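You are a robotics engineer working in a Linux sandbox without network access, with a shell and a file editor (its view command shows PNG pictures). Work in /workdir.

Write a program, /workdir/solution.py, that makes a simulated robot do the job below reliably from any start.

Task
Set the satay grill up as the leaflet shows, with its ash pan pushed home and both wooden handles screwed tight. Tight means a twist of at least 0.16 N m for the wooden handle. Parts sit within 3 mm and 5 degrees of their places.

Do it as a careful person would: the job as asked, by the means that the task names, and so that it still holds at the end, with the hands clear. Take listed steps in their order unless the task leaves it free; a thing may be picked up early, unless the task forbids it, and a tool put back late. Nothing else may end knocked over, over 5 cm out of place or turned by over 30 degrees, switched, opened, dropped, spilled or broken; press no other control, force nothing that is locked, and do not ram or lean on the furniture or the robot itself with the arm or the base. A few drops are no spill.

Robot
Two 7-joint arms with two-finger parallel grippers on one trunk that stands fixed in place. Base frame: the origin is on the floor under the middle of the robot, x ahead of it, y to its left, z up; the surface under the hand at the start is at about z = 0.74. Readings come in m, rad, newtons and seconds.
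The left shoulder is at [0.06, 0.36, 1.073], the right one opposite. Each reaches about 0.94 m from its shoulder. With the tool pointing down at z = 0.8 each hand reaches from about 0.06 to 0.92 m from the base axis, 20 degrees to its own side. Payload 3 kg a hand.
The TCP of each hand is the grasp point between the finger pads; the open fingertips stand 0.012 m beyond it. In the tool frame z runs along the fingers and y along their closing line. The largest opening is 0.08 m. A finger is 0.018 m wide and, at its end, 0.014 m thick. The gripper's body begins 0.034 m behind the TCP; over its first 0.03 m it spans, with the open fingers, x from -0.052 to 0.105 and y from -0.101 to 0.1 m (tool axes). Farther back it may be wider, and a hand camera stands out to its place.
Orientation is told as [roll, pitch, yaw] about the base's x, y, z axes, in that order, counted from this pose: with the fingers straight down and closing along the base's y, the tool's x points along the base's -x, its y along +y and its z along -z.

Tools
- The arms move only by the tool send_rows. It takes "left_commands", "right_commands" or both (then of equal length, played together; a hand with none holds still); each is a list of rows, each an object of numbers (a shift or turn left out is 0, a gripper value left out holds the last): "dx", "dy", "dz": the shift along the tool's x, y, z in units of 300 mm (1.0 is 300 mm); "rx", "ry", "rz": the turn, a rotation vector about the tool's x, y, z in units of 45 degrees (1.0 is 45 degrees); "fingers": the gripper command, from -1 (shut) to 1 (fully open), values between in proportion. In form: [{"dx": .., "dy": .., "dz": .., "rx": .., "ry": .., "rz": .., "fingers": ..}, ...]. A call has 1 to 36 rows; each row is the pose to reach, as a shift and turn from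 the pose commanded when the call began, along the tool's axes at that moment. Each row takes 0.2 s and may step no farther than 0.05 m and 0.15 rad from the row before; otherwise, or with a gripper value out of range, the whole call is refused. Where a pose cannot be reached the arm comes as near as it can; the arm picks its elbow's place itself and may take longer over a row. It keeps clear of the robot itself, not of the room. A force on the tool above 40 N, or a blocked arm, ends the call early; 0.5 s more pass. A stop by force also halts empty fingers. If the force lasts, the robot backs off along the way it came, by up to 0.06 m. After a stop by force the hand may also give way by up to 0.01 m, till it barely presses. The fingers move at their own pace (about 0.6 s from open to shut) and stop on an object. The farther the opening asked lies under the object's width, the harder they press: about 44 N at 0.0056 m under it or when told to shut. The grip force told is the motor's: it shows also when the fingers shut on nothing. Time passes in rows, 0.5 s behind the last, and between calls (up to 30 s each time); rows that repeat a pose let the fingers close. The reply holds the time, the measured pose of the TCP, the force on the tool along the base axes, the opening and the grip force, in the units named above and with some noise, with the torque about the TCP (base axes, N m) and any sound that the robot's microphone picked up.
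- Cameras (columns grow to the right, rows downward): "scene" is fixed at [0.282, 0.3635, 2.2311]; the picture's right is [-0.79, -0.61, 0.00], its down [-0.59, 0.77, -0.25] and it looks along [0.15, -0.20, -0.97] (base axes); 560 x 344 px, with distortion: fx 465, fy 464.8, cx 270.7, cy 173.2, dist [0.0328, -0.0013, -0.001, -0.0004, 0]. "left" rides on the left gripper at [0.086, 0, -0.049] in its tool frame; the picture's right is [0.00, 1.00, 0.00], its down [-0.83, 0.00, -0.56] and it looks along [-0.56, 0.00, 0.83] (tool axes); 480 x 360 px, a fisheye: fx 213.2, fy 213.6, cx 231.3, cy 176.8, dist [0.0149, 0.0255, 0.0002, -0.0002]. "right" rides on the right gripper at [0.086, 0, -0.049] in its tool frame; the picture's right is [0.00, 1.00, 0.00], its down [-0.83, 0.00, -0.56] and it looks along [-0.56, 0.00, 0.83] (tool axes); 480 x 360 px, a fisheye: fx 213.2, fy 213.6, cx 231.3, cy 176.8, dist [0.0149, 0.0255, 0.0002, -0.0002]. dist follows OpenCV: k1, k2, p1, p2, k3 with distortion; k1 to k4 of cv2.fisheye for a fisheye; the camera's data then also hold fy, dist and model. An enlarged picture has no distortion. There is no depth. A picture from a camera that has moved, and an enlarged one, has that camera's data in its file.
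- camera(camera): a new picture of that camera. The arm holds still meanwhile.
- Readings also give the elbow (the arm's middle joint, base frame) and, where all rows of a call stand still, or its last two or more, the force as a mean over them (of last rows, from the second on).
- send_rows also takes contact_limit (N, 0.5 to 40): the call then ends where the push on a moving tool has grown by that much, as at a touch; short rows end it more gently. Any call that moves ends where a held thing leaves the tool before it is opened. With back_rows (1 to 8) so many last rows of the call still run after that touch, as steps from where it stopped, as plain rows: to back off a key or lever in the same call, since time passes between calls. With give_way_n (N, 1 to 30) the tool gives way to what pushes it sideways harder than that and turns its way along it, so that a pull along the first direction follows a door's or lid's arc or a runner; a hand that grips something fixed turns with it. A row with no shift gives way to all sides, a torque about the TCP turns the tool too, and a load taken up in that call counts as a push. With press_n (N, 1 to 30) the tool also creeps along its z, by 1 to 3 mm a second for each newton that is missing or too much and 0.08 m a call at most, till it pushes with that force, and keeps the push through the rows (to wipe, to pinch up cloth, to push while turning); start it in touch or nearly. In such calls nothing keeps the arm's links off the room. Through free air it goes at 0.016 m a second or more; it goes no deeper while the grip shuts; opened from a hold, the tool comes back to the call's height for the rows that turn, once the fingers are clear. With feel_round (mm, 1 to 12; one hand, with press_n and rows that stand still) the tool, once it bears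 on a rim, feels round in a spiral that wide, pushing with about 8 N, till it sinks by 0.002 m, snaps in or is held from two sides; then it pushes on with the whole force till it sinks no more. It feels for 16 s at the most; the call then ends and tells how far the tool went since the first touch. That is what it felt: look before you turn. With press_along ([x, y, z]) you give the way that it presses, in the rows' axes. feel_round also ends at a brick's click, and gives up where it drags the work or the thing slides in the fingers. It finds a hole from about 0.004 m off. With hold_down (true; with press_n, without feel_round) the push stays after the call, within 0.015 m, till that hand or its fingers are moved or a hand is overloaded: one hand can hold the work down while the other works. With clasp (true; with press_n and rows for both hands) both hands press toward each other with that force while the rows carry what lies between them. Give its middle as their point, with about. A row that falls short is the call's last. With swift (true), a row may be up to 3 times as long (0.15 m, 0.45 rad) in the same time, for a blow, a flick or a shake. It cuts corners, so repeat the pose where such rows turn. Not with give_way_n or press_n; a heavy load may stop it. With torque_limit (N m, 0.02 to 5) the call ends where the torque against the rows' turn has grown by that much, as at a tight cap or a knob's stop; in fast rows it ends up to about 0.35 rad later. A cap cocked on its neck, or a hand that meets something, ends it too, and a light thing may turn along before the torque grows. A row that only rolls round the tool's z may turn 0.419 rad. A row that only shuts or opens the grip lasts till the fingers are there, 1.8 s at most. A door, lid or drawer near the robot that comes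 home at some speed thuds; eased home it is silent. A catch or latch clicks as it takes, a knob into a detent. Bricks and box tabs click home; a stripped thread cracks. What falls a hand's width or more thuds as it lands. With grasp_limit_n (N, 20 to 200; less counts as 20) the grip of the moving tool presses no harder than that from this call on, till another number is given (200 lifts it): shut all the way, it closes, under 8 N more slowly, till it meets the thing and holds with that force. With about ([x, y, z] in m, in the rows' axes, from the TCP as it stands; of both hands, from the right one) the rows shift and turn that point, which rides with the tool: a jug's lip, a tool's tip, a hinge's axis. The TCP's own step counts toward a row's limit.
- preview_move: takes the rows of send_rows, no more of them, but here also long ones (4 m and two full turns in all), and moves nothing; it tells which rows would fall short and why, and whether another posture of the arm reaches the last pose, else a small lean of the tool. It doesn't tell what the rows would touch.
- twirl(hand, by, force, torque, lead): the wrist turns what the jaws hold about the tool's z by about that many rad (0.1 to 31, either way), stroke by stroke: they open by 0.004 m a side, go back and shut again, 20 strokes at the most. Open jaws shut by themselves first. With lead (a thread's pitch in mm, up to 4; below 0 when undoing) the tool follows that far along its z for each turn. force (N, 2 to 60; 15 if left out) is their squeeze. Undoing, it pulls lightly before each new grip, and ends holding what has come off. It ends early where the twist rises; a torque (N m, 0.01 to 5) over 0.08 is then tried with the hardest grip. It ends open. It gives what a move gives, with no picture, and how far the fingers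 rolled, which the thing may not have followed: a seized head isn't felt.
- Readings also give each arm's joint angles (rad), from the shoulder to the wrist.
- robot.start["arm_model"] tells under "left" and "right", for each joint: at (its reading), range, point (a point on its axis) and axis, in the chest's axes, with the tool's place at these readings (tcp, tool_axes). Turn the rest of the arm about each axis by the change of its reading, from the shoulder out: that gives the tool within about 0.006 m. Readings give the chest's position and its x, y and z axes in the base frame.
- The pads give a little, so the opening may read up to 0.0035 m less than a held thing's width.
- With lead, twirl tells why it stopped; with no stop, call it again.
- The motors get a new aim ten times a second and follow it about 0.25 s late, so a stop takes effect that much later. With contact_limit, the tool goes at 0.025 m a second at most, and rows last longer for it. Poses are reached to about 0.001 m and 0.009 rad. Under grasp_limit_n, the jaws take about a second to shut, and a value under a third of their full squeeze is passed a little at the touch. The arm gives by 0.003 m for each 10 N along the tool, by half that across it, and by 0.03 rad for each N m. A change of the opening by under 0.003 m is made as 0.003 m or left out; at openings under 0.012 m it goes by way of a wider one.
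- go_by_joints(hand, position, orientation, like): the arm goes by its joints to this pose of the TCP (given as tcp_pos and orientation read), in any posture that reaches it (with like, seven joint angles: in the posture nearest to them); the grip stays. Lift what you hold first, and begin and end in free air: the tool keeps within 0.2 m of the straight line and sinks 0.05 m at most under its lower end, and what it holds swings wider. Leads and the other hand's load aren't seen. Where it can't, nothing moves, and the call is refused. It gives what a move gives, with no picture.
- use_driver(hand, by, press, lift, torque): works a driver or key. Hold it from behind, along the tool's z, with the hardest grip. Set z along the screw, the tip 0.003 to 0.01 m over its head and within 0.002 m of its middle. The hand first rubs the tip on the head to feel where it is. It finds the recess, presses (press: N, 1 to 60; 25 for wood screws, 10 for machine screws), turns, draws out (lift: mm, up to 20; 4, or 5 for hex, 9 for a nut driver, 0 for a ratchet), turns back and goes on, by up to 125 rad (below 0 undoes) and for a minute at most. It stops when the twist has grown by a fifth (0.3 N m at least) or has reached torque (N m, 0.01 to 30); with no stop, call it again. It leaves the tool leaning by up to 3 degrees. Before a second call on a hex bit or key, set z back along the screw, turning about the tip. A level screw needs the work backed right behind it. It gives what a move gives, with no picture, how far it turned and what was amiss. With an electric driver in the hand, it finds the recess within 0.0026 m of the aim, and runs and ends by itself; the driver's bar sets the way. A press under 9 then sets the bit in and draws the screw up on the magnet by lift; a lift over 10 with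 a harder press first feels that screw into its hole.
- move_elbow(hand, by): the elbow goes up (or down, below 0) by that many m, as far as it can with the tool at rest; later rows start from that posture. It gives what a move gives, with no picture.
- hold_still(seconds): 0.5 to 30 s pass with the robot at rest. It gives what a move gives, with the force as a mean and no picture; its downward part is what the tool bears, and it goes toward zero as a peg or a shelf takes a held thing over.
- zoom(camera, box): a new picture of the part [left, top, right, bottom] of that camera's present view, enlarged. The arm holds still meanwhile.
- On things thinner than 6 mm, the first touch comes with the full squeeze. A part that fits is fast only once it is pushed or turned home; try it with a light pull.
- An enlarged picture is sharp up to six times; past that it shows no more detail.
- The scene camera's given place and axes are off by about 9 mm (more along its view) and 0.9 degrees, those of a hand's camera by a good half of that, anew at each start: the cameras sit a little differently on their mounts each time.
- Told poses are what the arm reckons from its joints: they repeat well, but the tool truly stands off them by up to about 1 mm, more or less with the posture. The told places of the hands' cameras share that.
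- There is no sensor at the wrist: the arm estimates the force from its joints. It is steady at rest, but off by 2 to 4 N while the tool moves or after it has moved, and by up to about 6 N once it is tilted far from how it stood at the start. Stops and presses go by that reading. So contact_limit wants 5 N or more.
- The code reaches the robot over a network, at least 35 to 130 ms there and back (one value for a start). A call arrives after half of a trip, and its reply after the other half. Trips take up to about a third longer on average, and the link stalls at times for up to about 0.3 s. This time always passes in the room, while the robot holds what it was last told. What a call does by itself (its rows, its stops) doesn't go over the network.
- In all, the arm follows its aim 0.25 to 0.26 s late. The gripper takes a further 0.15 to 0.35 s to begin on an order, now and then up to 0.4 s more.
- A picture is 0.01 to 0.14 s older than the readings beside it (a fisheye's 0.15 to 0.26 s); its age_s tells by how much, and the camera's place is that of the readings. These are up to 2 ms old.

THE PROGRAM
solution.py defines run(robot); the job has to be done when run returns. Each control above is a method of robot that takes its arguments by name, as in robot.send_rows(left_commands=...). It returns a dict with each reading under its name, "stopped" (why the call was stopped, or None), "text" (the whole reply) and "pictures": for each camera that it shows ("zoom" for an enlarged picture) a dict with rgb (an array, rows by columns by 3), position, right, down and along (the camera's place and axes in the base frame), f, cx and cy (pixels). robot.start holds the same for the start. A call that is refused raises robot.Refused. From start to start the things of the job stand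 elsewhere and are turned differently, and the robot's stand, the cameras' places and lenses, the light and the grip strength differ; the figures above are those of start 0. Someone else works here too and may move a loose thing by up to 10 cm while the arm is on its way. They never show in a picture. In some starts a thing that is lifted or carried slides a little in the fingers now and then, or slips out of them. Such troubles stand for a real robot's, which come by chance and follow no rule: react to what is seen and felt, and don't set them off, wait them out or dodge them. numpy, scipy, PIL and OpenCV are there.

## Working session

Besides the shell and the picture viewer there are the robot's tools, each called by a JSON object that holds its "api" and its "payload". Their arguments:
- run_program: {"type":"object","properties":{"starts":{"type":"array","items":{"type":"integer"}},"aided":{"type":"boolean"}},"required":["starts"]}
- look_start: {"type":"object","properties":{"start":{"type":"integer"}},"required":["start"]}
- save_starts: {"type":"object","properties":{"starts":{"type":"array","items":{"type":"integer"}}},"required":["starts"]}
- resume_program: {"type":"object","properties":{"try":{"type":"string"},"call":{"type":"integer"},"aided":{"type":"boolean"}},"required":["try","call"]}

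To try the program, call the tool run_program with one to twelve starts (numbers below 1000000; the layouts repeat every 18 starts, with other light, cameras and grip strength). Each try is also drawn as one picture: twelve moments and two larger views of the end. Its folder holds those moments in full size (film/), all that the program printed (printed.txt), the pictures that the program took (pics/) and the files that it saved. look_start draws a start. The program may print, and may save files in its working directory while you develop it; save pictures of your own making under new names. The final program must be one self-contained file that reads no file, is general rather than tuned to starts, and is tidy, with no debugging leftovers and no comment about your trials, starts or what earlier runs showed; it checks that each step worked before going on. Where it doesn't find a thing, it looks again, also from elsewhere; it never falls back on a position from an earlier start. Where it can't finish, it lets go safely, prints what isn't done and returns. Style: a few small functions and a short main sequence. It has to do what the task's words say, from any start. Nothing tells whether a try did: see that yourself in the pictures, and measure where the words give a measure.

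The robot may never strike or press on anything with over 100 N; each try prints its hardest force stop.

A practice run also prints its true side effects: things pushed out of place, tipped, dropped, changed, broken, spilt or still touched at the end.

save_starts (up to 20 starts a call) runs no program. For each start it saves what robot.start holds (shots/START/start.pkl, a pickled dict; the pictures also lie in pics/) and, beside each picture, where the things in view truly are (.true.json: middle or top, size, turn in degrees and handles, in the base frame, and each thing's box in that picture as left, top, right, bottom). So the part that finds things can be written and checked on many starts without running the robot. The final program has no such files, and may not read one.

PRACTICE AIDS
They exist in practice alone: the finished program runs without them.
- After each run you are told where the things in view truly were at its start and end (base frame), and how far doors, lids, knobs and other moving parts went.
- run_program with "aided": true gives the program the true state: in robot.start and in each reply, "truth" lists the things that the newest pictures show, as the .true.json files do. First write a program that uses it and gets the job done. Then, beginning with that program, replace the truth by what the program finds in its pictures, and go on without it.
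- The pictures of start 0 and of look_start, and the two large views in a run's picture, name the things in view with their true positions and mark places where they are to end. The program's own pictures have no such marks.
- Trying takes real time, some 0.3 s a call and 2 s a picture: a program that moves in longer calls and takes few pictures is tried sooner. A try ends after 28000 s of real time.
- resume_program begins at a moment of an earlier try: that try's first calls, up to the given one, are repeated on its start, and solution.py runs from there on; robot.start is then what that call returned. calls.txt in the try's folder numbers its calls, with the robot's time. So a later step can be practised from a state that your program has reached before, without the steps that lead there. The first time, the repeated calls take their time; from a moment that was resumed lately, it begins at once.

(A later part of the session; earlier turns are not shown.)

```bash
cd /workdir && cat src/f_*.py
```

```text
# ---------------------------------------------------------------- planning

HOVER = shift(z=0.06)
RELAY_COST = 5


def raised(pose, height):
    return shift(z=max(0, height - pose[2, 3])) @ pose


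def before(tool, distance):
    """The pose from which open fingers come down to the tool's pose without sweeping sideways."""
    across, along = tool[:3, 1], tool[:3, 2]
    return shift(*distance * unit((0, 0, 1) - across[2] * across - across[2] ** 2 * along)) @ tool


def find_way(arm, start, target, relief, cloud, other, lowest=0.06):
    """The lowest way for the hand and its load that keeps clear of all and of the other arm."""
    if relief.crowding(cloud, target) == np.inf:
        return None
    for height, long_way in product(TABLE + np.arange(lowest, 0.32, 0.025), (False, True)):
        a, b = raised(start, height), raised(target, height)
        across = [a, *sweep(a, b, long_way)]
        if relief.crowding(cloud, [a, b]).max() > 0.3:
            continue
        path = [*straight(start, a), *across, b, *straight(b, target)]
        posture = arm.posture(path)
        smooth, ease = abs(np.diff(posture.joints, axis=0)).max() < 0.6, posture.ease(relief)
        if (smooth and ease.min() >= min(0, ease[0]) and apart(posture.balls, other).min() > 0.025
                and relief.crowding(cloud, across).max() <= 0.3):
            return path
    return None


@dataclass
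class Move:
    """One hand takes a thing from one pose to another, which may be its seat."""
    thing: Thing
    arm: Arm
    grasp: Grasp
    start: np.ndarray
    end: np.ndarray
    seat: np.ndarray = None


@dataclass
class Stroke:
    """One hand draws a thing along the table to the end pose, with the tool at these poses."""
    thing: Thing
    arm: Arm
    tools: np.ndarray
    end: np.ndarray
    seat = None


class World:
    """What is known of the table, and what the arms can do there."""

    def __init__(self, link):
        self.link, self.arms = link, [Arm(link, "left", 1), Arm(link, "right", -1)]
        self.things, self.heaps, self.top = [], np.zeros(CELLS.shape[:2]), None
        self.fallen = []    # the things that slipped, each at the pose where it left the fingers
        self.variations = cycle([(0, 0.03, 0), (-0.03, 0.07, 0), (-0.02, -0.01, 0.02)])

    def all(self, kind):
        return [thing for thing in self.things if thing.kind is kind]

    @property
    def grill(self):
        return self.all(GRILL)[0]

    def loose(self, kind):
        return [thing for thing in self.all(kind) if thing.seat is None]

    def free_seats(self, kind):
        taken = [thing.seat for thing in self.all(kind)]
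        return [seat for seat in kind.seats if not any(seat is other for other in taken)]

    def hints(self, kind):
        """The poses round which to seek a thing of that kind."""
        return ([thing.pose for thing in self.loose(kind) + self.fallen if thing.kind is kind]
                + [self.grill.pose @ seat for seat in self.free_seats(kind)])

    def whole_grill(self):
        return [thing for thing in self.things if thing.kind is GRILL or thing.seat is not None]

    def strays(self):
        """The loose things that lie in the grill, on it or against it."""
        floors = Relief(self.whole_grill(), 0 * self.heaps).floors[0]
        clouds = {thing: apply(thing.pose, thing.kind.shape.cloud) for kind in LEAFLET_ORDER for thing in self.loose(kind)}
        return [thing for thing, cloud in clouds.items() if (values_at(floors, cloud[cloud[:, 2] > TABLE + 0.05], MM) > 30).any()]

    def put_grill(self, pose):
        change = pose @ inv(self.grill.pose)
        for thing in self.whole_grill():
            thing.pose = change @ thing.pose

    def others(self, *things):
        return [thing for thing in self.things if thing not in things]

    def blocks(self, thing):
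        """What may hide a thing from a camera."""
        loads = {arm.load: arm.pose @ arm.held for arm in self.arms if arm.load}
        bodies = [(other.kind.shape, loads.get(other, other.pose)) for other in self.others(thing)]
        return bodies + [(arm.hand, arm.pose) for arm in self.arms]

    def relief(self, *without):
        return Relief(self.others(*without), self.heaps)

    def other_arm(self, arm):
        return self.arms[arm is self.arms[0]]

    def strain(self, arm, tools, relief):
        """How much speaks against each pose for the arm; without end where it is out of reach."""
        posture = arm.posture(tools)
        ease = posture.ease(relief)
        fine = (ease > 0.1) & (apart(posture.balls, self.other_arm(arm).parked_balls) > 0.03)
        failed = sum(abs(tools - pose).max((-1, -2)) < 0.08 for pose in arm.mishaps)
        return np.where(fine, 3 * (1 - ease) ** 2 + posture.span ** 2 + 2 * failed, np.inf)

    def holds(self, kind, poses, relief, approach=HOVER, taking=False):
        """What speaks against holding a thing, by arm, pose, spin and grasp."""
        total = np.full((2, len(poses), len(kind.spins), len(kind.grasps)), np.inf)
        for grasp, costs in zip(kind.grasps, np.moveaxis(total, -1, 0)):
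            hand, tools = hand_shape(grasp.opening), np.array(poses)[:, None] @ kind.spins @ (grasp.taking if taking else grasp.pose)
            corners = apply(tools, np.vstack(hand.solids))
            worth = (corners[..., 2] > TABLE + (values_at(self.heaps, corners) + 3) * MM).all(-1) & (tools[..., 2, 2] < 0.1)
            for arm, cost in zip(self.arms, costs):
                cost[worth] = self.strain(arm, np.array([tools[worth], approach @ tools[worth]]), relief).max(0)
            worth = np.isfinite(costs).any(0)
            costs[:, worth] += grasp.cost + relief.crowding(hand.cloud, tools[worth])
        return total

    def seat_holds(self, kind, seat, relief):
        entry = self.grill.pose @ place(*kind.entry) @ inv(self.grill.pose)
        costs = self.holds(kind, [self.grill.pose @ seat], relief, entry)
        return np.where([grasp.fitting for grasp in kind.grasps], costs, np.inf)

    def supports(self, cloud, poses):
        return values_at(cv2.erode(self.top, disc(5)), apply(poses, cloud[::10])).all(1)

    def spots(self, kind, relief):
        """Free places where a thing can be put down for a while."""
        turned = [turn(z=yaw * DEG) @ rest for rest in kind.rests for yaw in range(0, kind.period_on(rest), 30)]
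        poses = np.array([shift(x, y, TABLE) @ pose for x in np.arange(0.4, 0.85, 0.05)
                          for y in np.arange(-0.5, 0.6, 0.05) for pose in turned]).reshape(-1, 4, 4)
        poses = poses[self.supports(kind.shape.cloud, poses)]
        return list(poses[relief.crowding(kind.shape.cloud, poses, 4 * MM) == 0])

    def workable(self, thing, relief, starts, ends, poses, seats):
        """The best pair of holds between which there is a way, as a move with its cost."""
        kind = thing.kind
        total = starts[:, :, :, None, :] + ends[:, :, None, :, :]
        order = np.argsort(total, axis=None)[:40]
        for a, p, first, last, g in zip(*np.unravel_index(order[np.isfinite(total.flat[order])], total.shape)):
            arm, grasp = self.arms[a], kind.grasps[g]
            move = Move(thing, arm, grasp, thing.pose @ kind.spins[first], poses[p] @ kind.spins[last], seats[p])
            cloud = np.vstack([hand_shape(round(grasp.width)).cloud, apply(inv(grasp.pose), kind.shape.cloud)])
            if find_way(arm, HOVER @ move.start @ grasp.pose, self.entry(move) @ grasp.pose, relief, cloud,
                        self.other_arm(arm).parked_balls):
                return total[a, p, first, last, g], move
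        return np.inf, None

    def entry(self, move):
        """The pose from which the thing goes straight to the move's end."""
        if move.seat is None:
            return shift(z=0.03) @ move.end
        return self.grill.pose @ place(*move.thing.kind.entry) @ inv(self.grill.pose) @ move.end

    def next_move(self, thing):
        """The move that takes a thing to a seat, or else to a spot on its way there."""
        kind, relief, seats = thing.kind, self.relief(thing), self.free_seats(thing.kind)
        starts = self.holds(kind, [thing.pose], relief, taking=True)
        ends = np.concatenate([self.seat_holds(kind, seat, relief) for seat in seats], 1)
        direct = self.workable(thing, relief, starts, ends, [self.grill.pose @ seat for seat in seats], seats)
        if direct[0] < 2 * RELAY_COST or not np.isfinite(starts).any():
            return direct
        spots = self.spots(kind, relief) + [self.grill.pose @ RING] * (kind is HANDLE and bool(self.free_seats(POT)))
        if not spots:
            return direct
        stops, onward = self.holds(kind, spots, relief), ends.min((1, 2), keepdims=True)
        for _ in range(2):
            rest = (stops + onward).min((0, 2, 3), keepdims=True) + RELAY_COST
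            onward = np.minimum(onward, (stops + rest).min((1, 2), keepdims=True))
        detour = norm(np.array(spots)[:, :2, 3] - self.grill.pose[:2, 3], axis=1)[:, None, None]
        relayed = self.workable(thing, relief, starts, stops + rest + detour, spots, [None] * len(spots))
        return min(direct, relayed, key=lambda found: found[0])

    def move_away(self, things, coming):
        """A move that takes the first thing that can be moved out of the way of what is coming."""
        points = np.vstack([apply(other.pose, other.kind.shape.cloud[::10]) for other in coming])
        for thing in things:
            kind, now, later = thing.kind, self.relief(thing), Relief(self.others(thing) + coming, self.heaps)
            if spots := [spot for spot in self.spots(kind, now) if gap(spot, thing.pose)[0] > 0.04]:
                room = cdist(np.array(spots)[:, :3, 3], points).min(1) - kind.shape.radius
                ends = self.holds(kind, spots, later) + 30 * (0.1 - room).clip(0)[:, None, None]
                starts = self.holds(kind, [thing.pose], now, taking=True)
                if move := self.workable(thing, now, starts, ends, spots, [None] * len(spots))[1]:
                    return move
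        return None

    def plan_move(self, kind):
        """The best move toward a seat for a thing of that kind, or else one that makes room for it."""
        strays = self.strays()
        if strays and strays[0].kind is not kind and (move := self.move_away(strays, [self.grill])):
            return move
        things = [thing for thing in strays if thing.kind is kind] or self.loose(kind)
        if move := min(map(self.next_move, things), key=lambda found: found[0])[1]:
            return move
        stuck = things[0]
        if as_handled(stuck) is not stuck and (stroke := plan_slide(self, stuck)):
            return stroke
        coming = [stuck] + [Thing(kind, self.grill.pose @ place(*kind.entry) @ seat) for seat in self.free_seats(kind)]
        room = apply(np.array([thing.pose for thing in coming]), kind.shape.cloud).reshape(-1, 3)
        gaps = {other: cdist(apply(other.pose, other.kind.shape.cloud[::5]), room).min()
                for later in LEAFLET_ORDER for other in self.loose(later) if other is not stuck}
        return self.move_away(sorted((other for other in gaps if gaps[other] < 0.1), key=gaps.get), coming)


# ---------------------------------------------------------------- planning to slide the shield

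PRESSES = FLAT_SHIELD.spins[:, None] @ [grasp.pose for grasp in FLAT_SHIELD.grasps]


def as_handled(thing):
    """A shield that lies on the table is too wide to grip; the open fingertips press on it instead."""
    if thing.kind is SHIELD and thing.middle[2] < TABLE + 0.02:
        return Thing(FLAT_SHIELD, flat(*thing.middle[:2], TABLE, yaw_of(thing.pose)))
    return thing


def press_costs(world, poses, relief):
    """What speaks against pressing on the flat shield, where the table bears it: by arm, pose, spin and grasp."""
    tools = poses[:, None, None] @ PRESSES
    borne = values_at(world.top, apply(tools, FINGERTIPS.sketch[::10])).all(-1)
    return np.where(borne, world.holds(FLAT_SHIELD, poses, relief), np.inf)


def plan_stroke(world, shield, end, relief):
    """The stroke that draws the flat shield straight to a place, if there is one. It may rub along what it touches at first."""
    start = max(as_handled(shield).pose @ FLAT_SHIELD.spins, key=lambda pose: pose[:2, 0] @ end[:2, 0])
    path = np.array([start, *straight(start, end, 0.015, 0.06)])
    overlaps = (values_at(relief.floors[0], apply(path, FLAT_SHIELD.shape.cloud), MM) > 3).sum(1)
    if (overlaps > 2 * np.minimum.accumulate(overlaps)).any():
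        return None
    costs = press_costs(world, path, relief).max(1)
    arm, spin, grasp = np.unravel_index(costs.argmin(), costs.shape)
    return Stroke(shield, world.arms[arm], path @ PRESSES[spin, grasp], end @ SHIELD.rests[0]) if costs.min() < np.inf else None


def plan_slide(world, shield):
    """The next stroke on the flat shield's way to jut out over the table's front edge, where a finger gets under it."""
    relief, edge = world.relief(shield), CELLS[world.top.argmax(0), range(CELLS.shape[1])][world.top.any(0)]
    poses = np.array([flat(x + inward, y, TABLE, yaw * DEG) for inward in np.arange(0.028, 0.45, 0.04)
                      for x, y in edge[25:-25:13] for yaw in range(0, 180, 15)])
    poses = poses[relief.crowding(FLAT_SHIELD.shape.cloud[::5], poses, 4 * MM) <= 1]
    poses = np.array([as_handled(shield).pose, *poses[press_costs(world, poses, relief).min((0, 2, 3)) < np.inf]])
    seat = world.seat_holds(SHIELD, SHIELD.seats[0], relief).min((1, 2), keepdims=True)
    finish = np.r_[np.inf, (world.holds(SHIELD, poses[1:] @ SHIELD.rests[0], relief, taking=True) + seat).min((0, 2, 3))]
    marks = np.c_[poses[:, :2, 3], 0.12 * poses[:, :1, 0] * poses[:, :2, 0]]
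    steps = cdist(marks, marks)
    steps *= steps < np.c_[[0.12] + [0.06] * (len(poses) - 1)]
    for _ in range(40):
        costs, previous = dijkstra(steps, indices=0, return_predecessors=True)
        stop = np.argmin(10 * costs + finish)
        while stop:
            if stroke := plan_stroke(world, shield, poses[stop], relief):
                return stroke
            steps[0, stop], stop = 0, previous[stop]
    return None


# ---------------------------------------------------------------- planning to carry the grill

# Grips come in sets for opposite walls and, last, for the two handles; either hand may take either set of a pair.
GRIPS = [[Grasp(side * x, side * y, 100 + abs(tilt) / 10, 3, yaw, tilt, cost=abs(tilt) / 30) for yaw in yaws for tilt in (0, -30, 30)]
         for x, y, yaws in [(138.5, 0, (90, -90))] + [(x, y, (0, 180)) for x in (70, 90) for y in (-50.5, 50.5)] for side in (1, -1)]
GRIPS += [[Grasp(side * 197, 0, 116, 32, yaw, cost=2, play=14) for yaw in range(30, 360, 60)] for side in (1, -1)]
GRIP_POSES = np.array([[grip.pose for grip in grips] for grips in GRIPS])
CARRY_COST, UNWORKABLE = 6, 40


@dataclass
class Carry:
    """Both hands take the grill with these grips and carry it through these poses."""
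    grips: list
    path: np.ndarray


def two_hand_costs(world, poses, relief):
    """What speaks against holding the grill: by pose, and by pair of sets, left grip and right grip."""
    hand, own = hand_shape(14).cloud, Relief(world.whole_grill(), 0 * world.heaps)
    fixed = np.array([[grip.cost + own.crowding(hand_shape(grip.opening).cloud, world.grill.pose @ grip.pose)[0]
                       for grip in grips] for grips in GRIPS])
    if world.free_seats(HANDLE):
        fixed[-2:] = np.inf
    opposite = np.arange(len(GRIPS)) ^ 1
    postures, costs = [], []
    for arm, walls in zip(world.arms, (slice(None), opposite)):
        tools = poses[:, None, None] @ GRIP_POSES[walls]
        postures.append(arm.posture(tools))
        ease = postures[-1].ease(relief)
        cost = np.where(ease > 0.15, 3 * (1 - ease) ** 2 + fixed[walls], np.inf)
        cost[np.isfinite(cost)] += relief.crowding(hand[::2], tools[np.isfinite(cost)])
        costs.append(cost)
    (left, right), total = postures, costs[0][..., None] + costs[1][..., None, :]
    pose, wall, a, b = fine = np.nonzero(np.isfinite(total))
    room = apart(left.balls[pose, wall, a], right.balls[pose, wall, b])
    total[fine] += np.where(room > 0.03, 60 * (0.06 - room).clip(0), np.inf)
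    return total.reshape(len(poses), -1)


def plan_carry(world, start, end, relief):
    """The easiest carry between two poses, if there is one."""
    steps = np.array([start, *straight(start, end, 0.012, 0.05)])
    cloud = np.vstack([apply(inv(world.grill.pose) @ thing.pose, thing.kind.shape.cloud) for thing in world.whole_grill()])
    for lift in (0.015, 0.035, 0.06):
        path = shift(z=lift) @ steps
        if relief.crowding(cloud, path).max() <= 1:
            costs = two_hand_costs(world, np.array([start, *path[::3], end]), relief).max(0)
            wall, a, b = np.unravel_index(costs.argmin(), (len(GRIPS), 6, 6))
            return Carry([GRIPS[wall][a], GRIPS[wall ^ 1][b]], path) if costs.min() < np.inf else None
    return None


def free_grill_poses(world, yaws, step, relief):
    poses = np.array([flat(x, y, TABLE, yaw * DEG) for x in np.arange(0.5, 0.8, step)
                      for y in np.arange(-0.1, 0.26, step) for yaw in yaws])
    cloud = GRILL.shape.cloud
    poses = poses[world.supports(cloud[cloud[:, 2] < 0.03], poses)]
    return poses[relief.crowding(cloud, poses, 4 * MM) <= 1]


def seat_costs(world, poses, kind, seat, relief):
    """For each pose of the grill: what speaks against fitting a thing there, with a plain grasp."""
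    tools = np.array([seat @ spin @ grasp.pose for spin in kind.spins for grasp in kind.grasps if not grasp.cost])
    slack = np.max([arm.posture(poses[:, None] @ tools).slack for arm in world.arms], (0, 2))
    crowding = relief.crowding(kind.shape.cloud[::3], poses @ place(*kind.entry) @ seat)
    return (np.where(slack > 0.2, 3 * (1 - slack) ** 2, np.inf) + crowding).clip(max=UNWORKABLE)


def pick_costs(world, poses, thing, relief, grill):
    """For each pose of the grill: what speaks against picking a loose thing up."""
    kind, into = thing.kind, world.grill.pose @ inv(poses)
    costs, best = world.holds(kind, [thing.pose], relief, taking=True)[:, 0], np.full(len(poses), 1.0 * UNWORKABLE)
    for hold in zip(*np.unravel_index(np.argsort(costs, axis=None)[:np.isfinite(costs).sum()], costs.shape)):
        arm, spin, grasp = world.arms[hold[0]], kind.spins[hold[1]], kind.grasps[hold[2]]
        tool, hand = thing.pose @ spin @ grasp.taking, hand_shape(grasp.opening).cloud
        low = hand[apply(tool, hand)[:, 2] < TABLE + 0.16][::2]
        worse = (best > costs[hold]) & (arm.posture(tool).ease(grill, into) > 0.15)
        best[worse] = np.minimum(best[worse], costs[hold] + grill.crowding(low, into[worse] @ tool))
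    return best + UNWORKABLE * (grill.crowding(kind.shape.cloud[::3], into @ thing.pose, 4 * MM) > 1)


def awkwardness(world, poses):
    """For each pose of the grill: what speaks against the free seats, and against each loose thing."""
    seats, picks = np.zeros(len(poses)), {}
    for rank, kind in enumerate(LEAFLET_ORDER):
        fitted = [Thing(other, world.grill.pose @ seat)
                  for other in LEAFLET_ORDER[:rank + (len(kind.seats) > 1)] for seat in world.free_seats(other)]
        grill = Relief(world.whole_grill() + fitted, 0 * world.heaps)
        later = Relief([thing for other in LEAFLET_ORDER[rank + 1:] for thing in world.loose(other)], world.heaps)
        seats += sum(seat_costs(world, poses, kind, seat, later) for seat in world.free_seats(kind))
        picks.update({thing: pick_costs(world, poses, as_handled(thing), later, grill) for thing in world.loose(kind)})
    return seats, picks


def grill_plans(world):
    """Places for the grill, the most promising first: the carries that lead there, and the things that it would hem in."""
    here, relief = world.grill.pose, world.relief(*world.whole_grill())
    ends = np.array([here, *free_grill_poses(world, (-100, -90, -80), 0.015, relief)])
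    poses = np.array([*ends, *free_grill_poses(world, (-15, 0, 15, 90, 165, 180, 195), 0.03, relief)])
    seats, picks = awkwardness(world, ends)
    finish = seats + 5 * UNWORKABLE * (ends[:, 1, 0] > -0.8)
    finish += sum(cost * (1 + (cost[0] >= UNWORKABLE) / 2) for cost in picks.values())
    holds = two_hand_costs(world, poses, relief)
    legs = np.array([(hold + holds).min(1) for hold in holds]) / 2 + CARRY_COST
    legs += 10 * norm(poses[:, None, :2, 3] - poses[:, :2, 3], axis=2)
    legs[poses[:, :2, 0] @ poses[:, :2, 0].T < -0.3] = np.inf
    for _ in range(50):
        costs, previous = dijkstra(np.where(np.isfinite(legs), legs, 0), indices=0, return_predecessors=True)
        stop = last = np.argmin(costs[:len(ends)] + finish)
        if costs[last] + finish[last] == np.inf:
            return
        carries = []
        while stop and (carry := plan_carry(world, poses[previous[stop]], poses[stop], relief)):
            carries.insert(0, carry)
            stop = previous[stop]
        if stop:
            legs[previous[stop], stop] = np.inf
            continue
        yield carries, [thing for thing, cost in picks.items() if cost[last] >= UNWORKABLE > cost[0]]
        finish[abs(ends - ends[last]).max((1, 2)) < 0.02] = np.inf
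    yield [], []


def pretend(move):
    move.thing.pose, move.thing.seat = move.end, move.seat
    return move


def rehearse(world, kinds, carries, hemmed_in):
    """Plays a plan through in thought. Gives how many of the kinds it leaves undone, and the moves that clear its way."""
    saved = [(thing.pose, thing.seat) for thing in world.things]
    way = [Thing(GRILL, pose) for carry in carries for pose in carry.path[::-3]]
    clearing = [pretend(move) for thing in hemmed_in if (move := world.move_away([thing], way))]
    if carries:
        world.put_grill(on_table(carries[-1].path[-1]))
    for _ in range(20):
        undone = [kind for kind in kinds if world.free_seats(kind)]
        if not (undone and (move := world.plan_move(undone[0]))):
            break
        pretend(move)
    for thing, state in zip(world.things, saved):
        thing.pose, thing.seat = state
    return len(undone), clearing


def plan_grill(world, kinds):
    """The moves and carries after which things of these kinds can all be fitted, or else the most of them."""
    plans = []
    for carries, hemmed_in in islice(grill_plans(world), 10):
        plans.append((*rehearse(world, kinds, carries, hemmed_in), carries))
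        if not plans[-1][0]:
            break
    return min(plans, key=lambda plan: plan[0])[1:]
```

```bash
cd /workdir && cat src/g_*.py src/h_*.py; cat dev/log.py; cat dev/extra.py
```

```text
# ---------------------------------------------------------------- looking and travelling

LOOKOUTS = [(0.52, 0.12, 1.05, 0), (0.62, -0.08, 1.03, 55), (0.73, 0.06, 1.03, -180), (0.73, 0.42, 1.05, -90),
            (0.5, 0.52, 1.08, 0)]
SEARCH_ORDER = [GRATE, PAN, LOG, POT, LID, HANDLE, BAR, SHIELD]
WORK_SPACE = box((-215, 215), (-115, 60), (20, 150)) * MM


def travel(world, arm, target):
    """Takes the hand and its load to a pose, if need be by way of its parking place."""
    relief, other = world.relief(arm.load), world.other_arm(arm).balls
    lowest = 0.06 if arm.load else 0.15
    for stops in ([target], [arm.parked, target]):
        ways = [find_way(arm, a, b, relief, arm.cloud, other, lowest) for a, b in zip([arm.pose, *stops], stops)]
        if all(ways):
            arm.follow(sum(ways, []))
            return arm.lift_elbow()
    raise Trouble(f"the {arm.name} hand has no clear way")


def park(world, *arms):
    for arm in arms:
        if gap(arm.pose, arm.parked)[0] > 0.01:
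            travel(world, arm, arm.parked)
        arm.untwist()
        if arm.reading("opening") < 0.075:
            arm.grip(0.08)


def look_round(world):
    """Pictures of the whole table, each time from somewhat other places."""
    views, aside = [], shift(*next(world.variations))
    park(world, *world.arms)
    for arm in world.arms:
        for x, y, z, yaw in LOOKOUTS:
            travel(world, arm, aside @ flat(x, arm.side * y, z, arm.side * yaw * DEG) @ DOWN)
            views.append(arm.look())
        park(world, arm)
        views.append(arm.look())
    return views


def find_grill(world, views):
    """Finds the grill; the first time, it also serves to calibrate the cameras."""
    guesses = [guess for guess, _ in Overview(views, world.heaps).guesses(GRILL, 3)]
    guesses += [reversed_end_for_end(GRILL, guesses[0])] + [on_table(grill.pose) for grill in world.all(GRILL)]
    if world.things:
        pose, share = max((fit_resting(GRILL, guess, views, []) for guess in guesses), key=lambda fit: fit[1])
    else:
        fits = [calibrate(views, guess) for guess in guesses]
        fits.append(calibrate(views, max(fits, key=lambda fit: fit[1])[0]))
        pose, share, errors = max(fits, key=lambda fit: fit[1])
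        for arm in world.arms:
            arm.mount_error = errors[arm]
    if share < SEEN:
        raise Trouble("the grill was not found")
    world.things = world.things or [Thing(GRILL, pose)]
    world.put_grill(pose)


def missing(things):
    return [kind for kind in SEARCH_ORDER for _ in kind.seats[sum(thing.kind is kind for thing in things):]]


def take_stock(world, views):
    """Finds everything anew. What does not rest on the table is sought round where it last was."""
    find_grill(world, views)
    overview = Overview(views, world.heaps)
    overview.strike(*world.whole_grill())
    for kind in missing(overview.known):
        overview.find_on_table(kind)
    overview.find_on_table(BLOCK, 0.2)
    if SHIELD in missing(overview.known):
        overview.find_shield_in_block()
    for kind in missing(overview.known):
        overview.find_anywhere(kind, world.hints(kind))
    if lost := missing(overview.known):
        raise Trouble(f"a {lost[0].name} was not found")
    world.things = overview.known
    check_fitted(world, views)
    world.heaps, world.top = overview.heaps(), overview.top


def check_fitted(world, views):
    """Looks whether the fitted things are still in their places. Those low in the grill may be hidden."""
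    for thing in world.whole_grill()[1:]:
        (_, kept), (pose, share) = (fit_freely(thing.kind, thing.pose, views, world.blocks(thing), slack) for slack in (0.6, 2))
        gone = max(kept, share) < GLIMPSED and thing.kind in (BAR, SHIELD, POT, LID)
        if gone or (share > max(0.62, kept + 0.12) and not near(thing.kind, pose, thing.pose, 4, 5)):
            thing.seat = None
            raise Trouble(f"the {thing.kind.name} has left its place")


def refit(world, thing, views, slack=2):
    """Corrects the pose of a loose thing that should still be about where it was."""
    pose, share = fit_resting(thing.kind, thing.pose, views, world.others(thing), slack)
    if share < GLIMPSED:
        raise Trouble(f"the {thing.kind.name} is no longer where it was")
    if thing is world.grill:
        world.put_grill(pose)
    else:
        thing.pose = pose


def fit_grill(world, view, slack):
    level = on_table(world.grill.pose)
    spread = (slack, slack, 1.2, 0.2, 0.2, slack / 4)
    return fit_pose(GRILL.shape, level, [view], level @ place(0, 0, 70), spread, world.blocks(world.grill))


def look_at_grill(world, arm):
    """Refits the grill. Gives the arm's own view of it and one from the other arm that agrees with that."""
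    own, side = arm.look(), world.other_arm(arm).zoom(apply(world.grill.pose, WORK_SPACE))
    from_side, share = fit_grill(world, side, 3)
    if share < SEEN:
        raise Trouble("the grill is no longer where it was")
    world.put_grill(from_side)
    pose, share = fit_grill(world, own, 1.5)
    if share > GLIMPSED:
        world.put_grill(pose)
        side.correction = pose @ inv(from_side)
    return [own, side]


def refit_load(world, arm, views):
    """Sees how the load lies between the fingers."""
    thing = arm.load
    as_before, slid = (fit_pose(thing.kind.shape, arm.pose @ arm.held, views, arm.pose, spread, world.blocks(thing))
                       for spread in ((1.2, 0.5, 1, 0.3, 1, 0.3), (6, 0.6, 4, 0.5, 5, 0.3)))
    pose, share = slid if slid[1] > as_before[1] + 0.05 else as_before
    sunk = (inv(arm.pose) @ pose @ inv(arm.held))[2, 3]
    if share > GLIMPSED:
        thing.pose, arm.held = pose, inv(arm.pose) @ pose
    if share <= GLIMPSED or sunk > 0.012:
        raise Trouble(f"the {thing.kind.name} does not lie well in the fingers")


def near(kind, pose, other, millimetres, degrees):
    distance, angle = gap(pose @ shift(*kind.shape.middle), other @ shift(*kind.shape.middle))
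    return distance < millimetres * MM and angle < degrees * DEG


def check_seated(world, thing, views):
    """Looks whether a fitted thing is in its place. If it shows elsewhere, it is loose again."""
    pose, share = fit_freely(thing.kind, thing.pose, views, world.blocks(thing), 1.5)
    if share > SEEN and near(thing.kind, pose, thing.pose, 2.7, 4.5):
        return
    other, more = fit_freely(thing.kind, thing.pose, views, world.blocks(thing), 6)
    pose, share = (other, more) if more > share + 0.05 else (pose, share)
    if share < GLIMPSED:
        thing.seat = None
        raise Trouble(f"the {thing.kind.name} is not in its place")
    if not near(thing.kind, pose, thing.pose, 2.7, 4.5):
        thing.pose, thing.seat = pose, None


# ---------------------------------------------------------------- picking up and putting down

def pick(world, move):
    thing, arm, grasp = move.thing, move.arm, move.grasp
    thing.pose = move.start
    park(world, world.other_arm(arm))
    arm.grip(grasp.opening * MM)
    travel(world, arm, before(thing.pose @ grasp.taking, 0.06))
    refit(world, thing, [arm.look()])
    arm.settle(before(thing.pose @ grasp.taking, 0.03))
    refit(world, thing, [arm.look()])
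    if not arm.feel(thing.pose @ grasp.taking, 2):
        raise Trouble(f"the hand met something on its way to the {thing.kind.name}")
    if not arm.close_on(grasp):
        raise Trouble(f"the fingers missed the {thing.kind.name}")
    arm.load, arm.held, arm.taken_at = thing, inv(grasp.pose), thing.pose
    arm.follow(straight(arm.pose, shift(z=0.03) @ arm.pose, 0.007))
    refit_load(world, arm, [arm.look()])


def release(arm, opening):
    if arm.load:
        arm.load.pose, arm.load = arm.pose @ arm.held, None
    arm.grip(opening * MM)


def withdraw(arm):
    arm.follow(straight(arm.pose, HOVER @ arm.pose, 0.012))


def put_aside(world, move):
    arm, thing = move.arm, move.thing
    travel(world, arm, shift(z=0.03) @ move.end @ inv(arm.held))
    refit_load(world, arm, [arm.look()])
    arm.settle(shift(z=0.015) @ move.end @ inv(arm.held))
    if not arm.feel(shift(z=-1 * MM) @ move.end @ inv(arm.held), 5):
        raise Trouble(f"the {thing.kind.name} could not be put down")
    release(arm, move.grasp.opening)
    thing.pose = move.end
    withdraw(arm)


def slide(world, stroke):
    """Draws the flat shield along the table under the open fingertips."""
    thing, arm, tools = stroke.thing, stroke.arm, stroke.tools
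    park(world, world.other_arm(arm))
    arm.grip(0.08)
    travel(world, arm, HOVER @ tools[0])
    refit(world, thing, [arm.look()])
    if not arm.feel(tools[0], 3):
        raise Trouble(f"the hand met something on its way to the {thing.kind.name}")
    arm.follow(tools, press_n=7)
    thing.pose = stroke.end
    withdraw(arm)
    refit(world, thing, [arm.look()], 10)


def line_up(world, arm, within):
    """Brings the load to a pose in the grill's frame, by sight."""
    for _ in range(4):
        refit_load(world, arm, look_at_grill(world, arm))
        close = near(arm.load.kind, arm.load.pose, world.grill.pose @ within, 2.5, 1.5)
        arm.settle(world.grill.pose @ within @ inv(arm.held))
        if close:
            return
    raise Trouble(f"the {arm.load.kind.name} could not be lined up")


def push_home(world, arm, within):
    """Pushes the load lightly into its place and looks whether it is there."""
    kind, outward = arm.load.kind, unit(np.array(arm.load.kind.entry))
    felt_home = arm.feel(world.grill.pose @ place(*-2.5 * outward) @ within @ inv(arm.held), 3.5)
    refit_load(world, arm, look_at_grill(world, arm))
    short = (apply(inv(world.grill.pose), arm.load.middle) - apply(within, kind.shape.middle))[0] @ outward
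    return short < (2 + felt_home * (kind is LOG)) * MM and near(kind, arm.load.pose, world.grill.pose @ within, 4, 4)


def feel_onto_stud(world, arm, within):
    seat = world.grill.pose @ within
    if not arm.feel(shift(z=4 * MM) @ seat @ inv(arm.held), 3):
        arm.link.call("send_rows", **{f"{arm.name}_commands": [{}] * 4}, press_n=10, feel_round=4)
    return (arm.pose @ arm.held)[2, 3] - seat[2, 3] < 7 * MM


def insert(world, arm, within):
    """Takes the load into its place. Where that fails, it backs out and aims a little differently."""
    kind = arm.load.kind
    for along, across in ((0, 0), (0, 0.7), (1.5, 0), (-1.5, 0), (0, -1), (0, 0)):
        aim = place(*np.array([along, 0, 0]) + across * np.cross(unit(np.array(kind.entry)), (1, 0, 0))) @ within
        line_up(world, arm, place(*kind.entry) @ aim)
        outside = arm.pose
        with suppress(Trouble):
            if (feel_onto_stud if kind is HANDLE else push_home)(world, arm, aim):
                return
        arm.follow(straight(arm.pose, outside, 0.004))
    raise Trouble(f"the {kind.name} did not go into its place")


def screw_tight(arm, handle):
    arm.settle(flat(*handle.pose[:3, 3], yaw_of(handle.pose)) @ HANDLE.grasps[0].pose)
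    for _ in range(3):
        if "rose to the torque" in arm.link.call("twirl", hand=arm.name, by=25, lead=1.25, torque=0.3)["text"]:
            return
    raise Trouble("the handle did not get tight")


def fit_in(world, move):
    arm, thing = move.arm, move.thing
    within = inv(world.grill.pose) @ move.end
    travel(world, arm, world.entry(move) @ inv(arm.held))
    insert(world, arm, within)
    release(arm, move.grasp.opening)
    if thing.kind is HANDLE:
        screw_tight(arm, thing)
    thing.pose, thing.seat = world.grill.pose @ within, move.seat
    withdraw(arm)
    check_seated(world, thing, look_at_grill(world, arm))


def move_both(world, changes, **options):
    return world.link.drive({arm: [change @ arm.pose for change in changes] for arm in world.arms}, **options)


def carry_grill(world, carry):
    """Both hands take the grill and set it down elsewhere."""
    grill, hands = world.grill, list(zip(world.arms, carry.grips))
    world.put_grill(on_table(grill.pose))
    park(world, *world.arms)
    for arm, grip in hands:
        arm.grip(grip.opening * MM)
        travel(world, arm, HOVER @ grill.pose @ grip.pose)
    refit(world, grill, [arm.look() for arm in world.arms])
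    for arm, grip in hands:
        arm.settle(shift(z=0.035) @ grill.pose @ grip.pose)
        if not arm.feel(grill.pose @ grip.pose, 2):
            raise Trouble("the hand met something on its way to the grill")
    if not all([arm.close_on(grip) for arm, grip in hands]):
        raise Trouble("the fingers missed the grill")
    end = on_table(carry.path[-1])
    poses = [*straight(grill.pose, carry.path[0], 0.004), *carry.path, *straight(carry.path[-1], end, 0.004)]
    if stopped := move_both(world, [pose @ inv(grill.pose) for pose in poses]):
        held = max((arm.pose @ inv(grip.pose) for arm, grip in hands), key=lambda pose: pose[2, 3])
        move_both(world, straight(shift(), shift(z=TABLE - held[2, 3]), 0.004), contact_limit=25)
        world.put_grill(on_table(held))
        raise Trouble(f"the grill could not be carried ({stopped})")
    world.put_grill(end)
    for arm, grip in hands:
        arm.grip(grip.opening * MM)
    move_both(world, straight(shift(), HOVER, 0.012))
    refit(world, grill, [arm.look() for arm in world.arms])


def let_go(world):
    """Sets down what a hand still holds, if it can where it came from, and takes the hands up."""
    for arm in world.arms:
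        if gap(arm.pose, arm.parked)[0] > 0.01:
            arm.mishaps.append(arm.pose)
        if arm.load and arm.reading("opening") > 1 * MM:
            with suppress(Trouble):
                travel(world, arm, shift(z=0.03) @ arm.taken_at @ inv(arm.held))
                refit_load(world, arm, [arm.look()])
                arm.settle(shift(z=0.022) @ arm.taken_at @ inv(arm.held))
            arm.feel(shift(z=TABLE - 2 * MM - apply(arm.pose, arm.cloud)[:, 2].min()) @ arm.pose, 5)
        elif arm.load:
            world.fallen.append(Thing(arm.load.kind, arm.pose @ arm.held))
        release(arm, np.clip(arm.reading("opening") / MM + 8, 14, 80))
    for arm in world.arms:
        with suppress(Trouble):
            arm.follow(straight(arm.pose, raised(arm.pose, TABLE + 0.19), 0.012))


def perform(world, move):
    if isinstance(move, Stroke):
        return slide(world, move)
    pick(world, move)
    (put_aside if move.seat is None else fit_in)(world, move)


def bring_grill_near(world, kinds):
    """Carries the grill to where the hands can fit these things, after clearing away what it would hem in."""
    clearing, carries = plan_grill(world, kinds)
    for move in clearing:
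        perform(world, move)
    for carry in carries:
        carry_grill(world, carry)


def install(world, kind):
    """Brings all things of a kind to their seats."""
    for _ in range(10):
        if not world.free_seats(kind):
            return
        if not (move := world.plan_move(kind)):
            break
        perform(world, move)
    raise Trouble(f"no way was found to fit the {kind.name}")


def inspect(world):
    """With the hands clear, looks from both sides whether all that shows is still in its place."""
    park(world, *world.arms)
    views = [arm.zoom(apply(world.grill.pose, WORK_SPACE)) for arm in world.arms]
    for view in views:
        pose, share = fit_grill(world, view, 3)
        if share < SEEN:
            raise Trouble("the grill is no longer where it was")
        view.correction = world.grill.pose @ inv(pose)
    check_fitted(world, views)


def set_up(world):
    take_stock(world, look_round(world))
    for kinds in (LEAFLET_ORDER[:4], LEAFLET_ORDER[4:]):
        if any(map(world.free_seats, kinds)) and not world.strays():
            bring_grill_near(world, kinds)
        for kind in kinds:
            install(world, kind)
    inspect(world)


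def run(robot):
    world = World(Link(robot))
    for _ in range(14):
        try:
            return set_up(world)
        except Trouble as trouble:
            print(trouble)
            let_go(world)
    print("not done:", ", ".join(kind.name for kind in LEAFLET_ORDER if world.free_seats(kind)) or "the last check")


# ======== development logging (not part of the final program)
import pickle, time, traceback, os
_log = open('log.txt', 'w'); _state = dict(calls=0, truth=[], t=0, world=None)
def log(*a):
    print('[%d %.0fs]' % (_state['calls'], _state['t']), *a, file=_log, flush=True)
def _r(v, n=1): return np.round(np.asarray(v, float), n).tolist()
def true_pose(t):
    n=t['name'].split()[-1]; P=flat(*t['centre'][:2],t['foot_top_z'][0],t['yaw']*DEG)
    if n=='grill': return n,GRILL,P@shift(y=0.0295)
    if n=='pan': return n,PAN,P@shift(y=-0.033)
    if n=='handle': return n,HANDLE,(flat(*t['centre'],t['yaw']*DEG)@turn(y=-PI/2) if t['tilt']>45 else flat(*t['centre'],0))@shift(z=-0.0265)
    if n=='block': return n,BLOCK,P@turn(z=PI/2)
    return n,dict(grate=GRATE,log=LOG,bar=BAR,shield=SHIELD,pot=POT,lid=LID).get(n),P
def _versus(shape, pose):
    c = apply(pose, shape.middle)[0]; best = None
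    for t in _state['truth']:
        n, K, P = true_pose(t)
        if K is not None and K.shape is shape:
            tc = apply(P, shape.middle)[0] if K is GRILL else np.array(t['centre'])
            if best is None or norm(c - tc) < norm(best[0]): best = (c - tc, t)
    return '' if best is None else 'err %s tilt %s/%.1f yaw %s/%.1f' % (_r(best[0] / MM), best[1]['tilt'], np.arccos(np.clip(pose[2, 2], -1, 1)) / DEG, best[1]['yaw'], yaw_of(pose) / DEG)
_call = Link.call
def call(self, control, **kw):
    _state['calls'] += 1
    r = _call(self, control, **kw)
    _state['t'] = r.get('t', _state['t'])
    if r.get('truth') and control in ('camera', 'zoom'):
        _state['truth'] = r['truth']; _state.setdefault('truths', {})[_state['calls']] = r['truth']
    extra = [l for l in r['text'].split('\n') if l and not l.startswith(('left_', 'right_', 't:', 'chest', 'truth', 'stopped', 'hardest', 'stops so')) and 'joints allow' not in l and control not in ('camera', 'zoom')]
    opts = {k: v for k, v in kw.items() if 'commands' not in k}
    if control == 'go_by_joints': opts = dict(before=_state.get(kw['hand']), after=r[kw['hand'] + '_joint angles']); extra.append('UNTWIST')
    for h in ('left', 'right'): _state[h] = r.get(h + '_joint angles', _state.get(h))
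    if 'short by' in r['text']: extra.append(str([_state['left'], _state['right']]))
    if r.get('stopped') or extra:
        hands = [h for h in ('left', 'right') if h + '_commands' in kw or kw.get('hand') == h]
        log('  ', control, opts, (r.get('stopped') or '')[:90], ' / '.join(extra)[:400], [(_r(r[h + '_contact_force']), r[h + '_opening']) for h in hands])
    return r
Link.call = call
_fit_pose = fit_pose
_names = {id(k.shape): k.name for k in LEAFLET_ORDER + [GRILL, BLOCK]}
def fit_pose(shape, pose, views, axes, spread, blocks=(), **kw):
    p, q = _fit_pose(shape, pose, views, axes, spread, blocks, **kw)
    if len(views) < 4:
        import sys
        f = sys._getframe(1); who = f.f_code.co_name if f.f_code.co_name != 'fit_resting' else f.f_back.f_code.co_name
        if who == 'fit_freely': who = f.f_back.f_code.co_name + ('' if spread[0] < 3 else '_wide')
        if who == '<genexpr>': who = 'refit_load' if spread[0] < 2 else 'wide'
        if who == 'fit_grill': who = 'own' if 'dist' in views[0].picture else 'side'
        log('   fit', who, _names[id(shape)], 'q %.2f' % q, 'chg', _r(twist_of(inv(axes) @ p @ inv(pose) @ axes) / MM_AND_DEG), _versus(shape, p))
        _state.setdefault('fits', []).append((_state['calls'], _names[id(shape)], pose, p, axes, spread, [v.pose for v in views], [v.hand[1] for v in views], [(_names.get(id(b), None) or round(2000 * abs(b.solids[0][:, 1]).min()), P) for b, P in blocks]))
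    return p, q
def dump(world):
    pickle.dump(dict(things=[(t.kind.name, t.pose, None if t.seat is None else [i for i, s in enumerate(t.kind.seats) if s is t.seat][0]) for t in world.things],
                     heaps=world.heaps.astype(np.int16), top=world.top, arms=[(a.mount_error, a.table_tint) for a in world.arms]), open('state%03d.pkl' % _state['calls'], 'wb'))
def restore(world, path):
    d = pickle.load(open(path, 'rb')); K = {k.name: k for k in LEAFLET_ORDER + [GRILL, BLOCK]}
    world.things = [Thing(K[n], p, None if s is None else K[n].seats[s]) for n, p, s in d['things']]; world.heaps = d['heaps'].astype(float); world.top = d['top']
    for a, (m, t) in zip(world.arms, d['arms']): a.mount_error, a.table_tint = m, t
def _wrap(name):
    f = globals().get(name)
    if f is None: return
    def g(*a, **k):
        w = a[0] if isinstance(a[0], World) else None; t0 = time.process_time()
        if name == 'look_round' and RESUME and not _state.get('resumed'):
            _state['resumed'] = True; restore(w, '/workdir/runs/%s/state%03d.pkl' % RESUME[:2]); _state['calls'] = RESUME[1]
            if len(RESUME) < 3: return None
        if name == 'look_round' and w.things: dump(w)
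        if name == 'take_stock' and a[1] is None: return
        if name == 'pick':
            dump(w); m = a[1]; k_ = m.thing.kind
            log('PICK', k_.name, m.arm.name, 'grasp', [i for i, x in enumerate(k_.grasps) if x is m.grasp], 'from', _r(m.start[:3, 3], 3), 'to', _r(m.end[:3, 3], 3), 'seat' if m.seat is not None else 'spot', 'dq', [_r(x.reading('joint angles') - x.posture(x.pose).joints)[:3:2] for x in w.arms])
        else: log(name.upper(), *[x.kind.name if isinstance(x, Thing) else x.name for x in a if isinstance(x, (Thing, Kind, Arm))])
        try: r = f(*a, **k)
        except Trouble as e:
            log('TROUBLE in', name, e); raise
        if name == 'take_stock':
            log('  found', ' '.join(t.kind.name.split()[-1] + '*' * (t.seat is not None) for t in w.things), [_r(twist_of(x.mount_error) / MM_AND_DEG) for x in w.arms], 'cpu %.0f' % (time.process_time() - t0)); dump(w)
        return r
    globals()[name] = g
for _n in ('look_round', 'take_stock', 'install', 'pick', 'put_aside', 'fit_in', 'carry_grill', 'slide', 'let_go', 'screw_tight', 'push_home', 'feel_onto_stud', 'inspect'): _wrap(_n)
_anywhere = Overview.find_anywhere
def find_anywhere(self, kind, hints):
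    n = len(self.known); _anywhere(self, kind, hints); t = self.known[-1]
    if n == len(self.known): return log('  anywhere', kind.name, 'NOT FOUND')
    _state['truth'] = list({(x['name'], tuple(x['centre'])): x for c, T in _state.get('truths', {}).items() if c > _state['calls'] - 22 for x in T}.values())
    log('  anywhere', kind.name, 'at', _r(t.middle, 3), 'in grill', _r(apply(inv(self.known[0].pose), t.middle)[0] / MM, 0), _versus(*t.body))
Overview.find_anywhere = find_anywhere
_run = run
def run(robot):
    import socket; log('START', time.strftime('%H:%M:%S'), socket.gethostname(), os.cpu_count(), os.getcwd())
    try: _run(robot)
    except Exception:
        log(traceback.format_exc()); print(traceback.format_exc()[-150:])
    pickle.dump(_state.get('fits'), open('fits.pkl', 'wb')); pickle.dump(_state.get('truths'), open('truths.pkl', 'wb')); log('END', time.strftime('%H:%M:%S'), 'cpu %.0f' % time.process_time())
_link_init = Link.__init__
def _init(self, robot):
    _link_init(self, robot)
    if RESUME:
        self.readings.update(robot.hold_still(seconds=0.5))
        self.readings['pictures'] = {n: robot.camera(camera=n)['pictures'][n] for n in ('left', 'right')}
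Link.__init__ = _init

_let_go = let_go
def let_go(world):
    _let_go(world); _state['n'] = _state.get('n', 0) + 1
    if _state['n'] >= 3: raise RuntimeError('enough')
def set_up(world):
    take_stock(world, look_round(world))
    if not _state.get('dropped'):
        sh = world.loose(SHIELD)[0]; move = world.plan_move(SHIELD); arm = move.arm; pick(world, move); _state['dropped'] = True
        R = world.relief(sh); edge = CORNER[0] + CELL * np.flatnonzero(world.top.any(1))[0]
        for spot in sorted(world.spots(FLAT_SHIELD, R), key=lambda s: norm(s[:2, 3] - (edge + 0.15, 0.6)) - 0.05 * abs(s[0, 0])):
            for a, b in product(FLAT_SHIELD.spins, SHIELD.spins[:2]):
                tool = spot @ a @ place(0, 45, 8) @ turn(x=25 * DEG) @ b @ inv(arm.held)
                if find_way(arm, arm.pose, tool, R, arm.cloud, world.other_arm(arm).balls):
                    travel(world, arm, tool); release(arm, 80); withdraw(arm)
                    sh.pose = spot @ SHIELD.rests[0]; refit(world, sh, [arm.look()], 12); break
            else: continue
            break
    install(world, SHIELD); inspect(world)
```

```bash
cd /workdir && cp -r src /tmp/src_029 && cat /tmp/sub.py && cat /tmp/reh.sh /tmp/par.sh && cat /tmp/u7.py && cat /tmp/t9.py
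```

```text
def sub(p,a,b):
    import glob
    p=glob.glob('/workdir/src/'+p[0]+'_*')[0]; s=open(p).read(); assert s.count(a)==1,(p,a,s.count(a)); open(p,'w').write(s.replace(a,b))
def cut(p,a,b,new):
    """replaces from a up to (not including) b"""
    import glob
    p=glob.glob('/workdir/src/'+p[0]+'_*')[0]; s=open(p).read(); assert s.count(a)==1,(p,a,s.count(a)); i=s.index(a); j=s.index(b,i+1) if b else len(s); open(p,'w').write(s[:i]+new+s[j:])
cd /workdir; export OMP_NUM_THREADS=1 OPENBLAS_NUM_THREADS=1; A=(); B=(); i=0; for s in "$@"; do if ((i++ % 2)); then A+=($s); else B+=($s); fi; done
(python /tmp/t9.py "${A[@]}" > /tmp/o_c.txt 2>&1 &  python /tmp/t9.py "${B[@]}" > /tmp/o_d.txt 2>&1; wait); cat /tmp/o_c.txt /tmp/o_d.txt | sort -n
cd /workdir; export OMP_NUM_THREADS=1 OPENBLAS_NUM_THREADS=1; P=$1; shift; A=(); B=(); i=0; for s in "$@"; do if ((i++ % 2)); then A+=($s); else B+=($s); fi; done
(python $P "${A[@]}" > /tmp/o_c.txt 2>&1 &  python $P "${B[@]}" > /tmp/o_d.txt 2>&1; wait); cat /tmp/o_c.txt /tmp/o_d.txt | sort -n
__name__='x'; exec(open('/tmp/t9.py').read())
import os
K={k.name:k for k in LEAFLET_ORDER+[GRILL,BLOCK]}
def before_shield(s):
    global out
    f=f'/tmp/bs_{s}.pkl'; W=with_stand(world_of(s)); out=[]
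    if not os.path.exists(f):
        for kinds in (LEAFLET_ORDER[:4], LEAFLET_ORDER[4:]):
            bring_grill_near(W,kinds)
            for kind in kinds:
                if kind in LEAFLET_ORDER[:5]: install(W,kind)
        pickle.dump([(t.kind.name,t.pose,None if t.seat is None else [i for i,x in enumerate(t.kind.seats) if x is t.seat][0]) for t in W.things],open(f,'wb'))
    W.things=[Thing(K[n],p,None if k is None else K[n].seats[k]) for n,p,k in pickle.load(open(f,'rb'))]; return W
def slide(W,sh,a,T):
    sh.pose=T[-1]@inv(T[0])@as_handled(sh).pose@SHIELD.rests[0]; out.append('slide%s%s'%(a.name[0].upper(),fm(as_handled(sh).pose)))
def flat_case(n):
    r=np.random.default_rng(n); W=before_shield(n%18); sh=W.loose(SHIELD)[0]; R=W.relief(sh); a,b=sh.middle,W.grill.pose[:3,3]
    for _ in range(500):
        p=a+r.uniform(0,0.8)*(b-a)+r.normal(size=3)*0.04; P=flat(*p[:2],TABLE,yaw_of(sh.pose)+r.normal()*0.5)
        if R.crowding(FLAT_SHIELD.shape.cloud,P,4*MM)[0]<np.inf and values_at(W.top,apply(P,FLAT_SHIELD.shape.cloud)).all(): break
    else: return None
    sh.pose=P@SHIELD.rests[0]; return W
def go(n):
    global out
    W=flat_case(n)
    if W is None: return print(n,'no place')
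    sh=W.loose(SHIELD)[0]; out=['edge %.2f'%(CORNER[0]+CELL*np.flatnonzero(W.top.any(1))[0]),fm(as_handled(sh).pose)]; t0=time.time(); ok=False; ims.append(draw_world(W,n))
    for attempt in range(2):
        try:
            bring_grill_near(W,LEAFLET_ORDER[4:]); install(W,SHIELD); ok=True; break
        except Trouble: out.append('STUCK')
    ims.append(draw_world(W,n))
    print(n,'OK' if ok else 'FAIL',' '.join(out).replace('0.','.').replace('x3 ','x'),'%ds'%(time.time()-t0),flush=True)
ims=[]
if sys.argv[0].endswith('u7.py'):
    for n in sys.argv[1:]: go(int(n))
    sheet(ims[:12],'pics/u7_%s.png'%sys.argv[1],4,False)
exec(open('/workdir/dev/load.py').read()); exec(source('abcdefg')); exec(open('/workdir/dev/shuffle.py').read())
fm=lambda P:'(%.2f %.2f %.0f)'%(P[0,3],P[1,3],yaw_of(P)/DEG)
def perform(W,m):
    if isinstance(m,Stroke): pretend(m); return out.append('slide%s%s'%(m.arm.name[0].upper(),fm(as_handled(m.thing).pose)))
    t=m.thing; g=[i for i,x in enumerate(t.kind.grasps) if x is m.grasp][0]
    out.append('%s%s%d%s'%(t.kind.name.split()[-1][:2],m.arm.name[0].upper(),g,'' if m.seat is not None else '>%.2f,%.2f'%tuple(m.end[:2,3]))); t.pose,t.seat=m.end,m.seat
def carry_grill(W,c):
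    out.append('C%s%d'%(fm(c.path[-1]),c.grips[0].pose[0,3]*1000)); W.put_grill(on_table(c.path[-1]))
def slide(*a): raise Trouble("slide")
_re=rehearse
def rehearse(W,kinds,c,h):
    r=_re(W,kinds,c,h)
    if r[0]: out.append('x%d'%r[0])
    return r
def play(s):
    global out
    W=with_stand(shuffled(s)); out=[fm(W.grill.pose)]; t0=time.time(); ok=False
    for attempt in range(3):
        try:
            for kinds in (LEAFLET_ORDER[:4], LEAFLET_ORDER[4:]):
                if any(map(W.free_seats, kinds)): bring_grill_near(W,kinds)
                for kind in kinds: install(W,kind)
            ok=True; break
        except Trouble as e: out.append(kind.name.split()[-1]+'-STUCK')
    print(s,'OK' if ok else 'FAIL',' '.join(out).replace('0.','.'),'%ds'%(time.time()-t0),flush=True)
    return W
if __name__=='__main__':
    for s in sys.argv[1:]: play(int(s))
```

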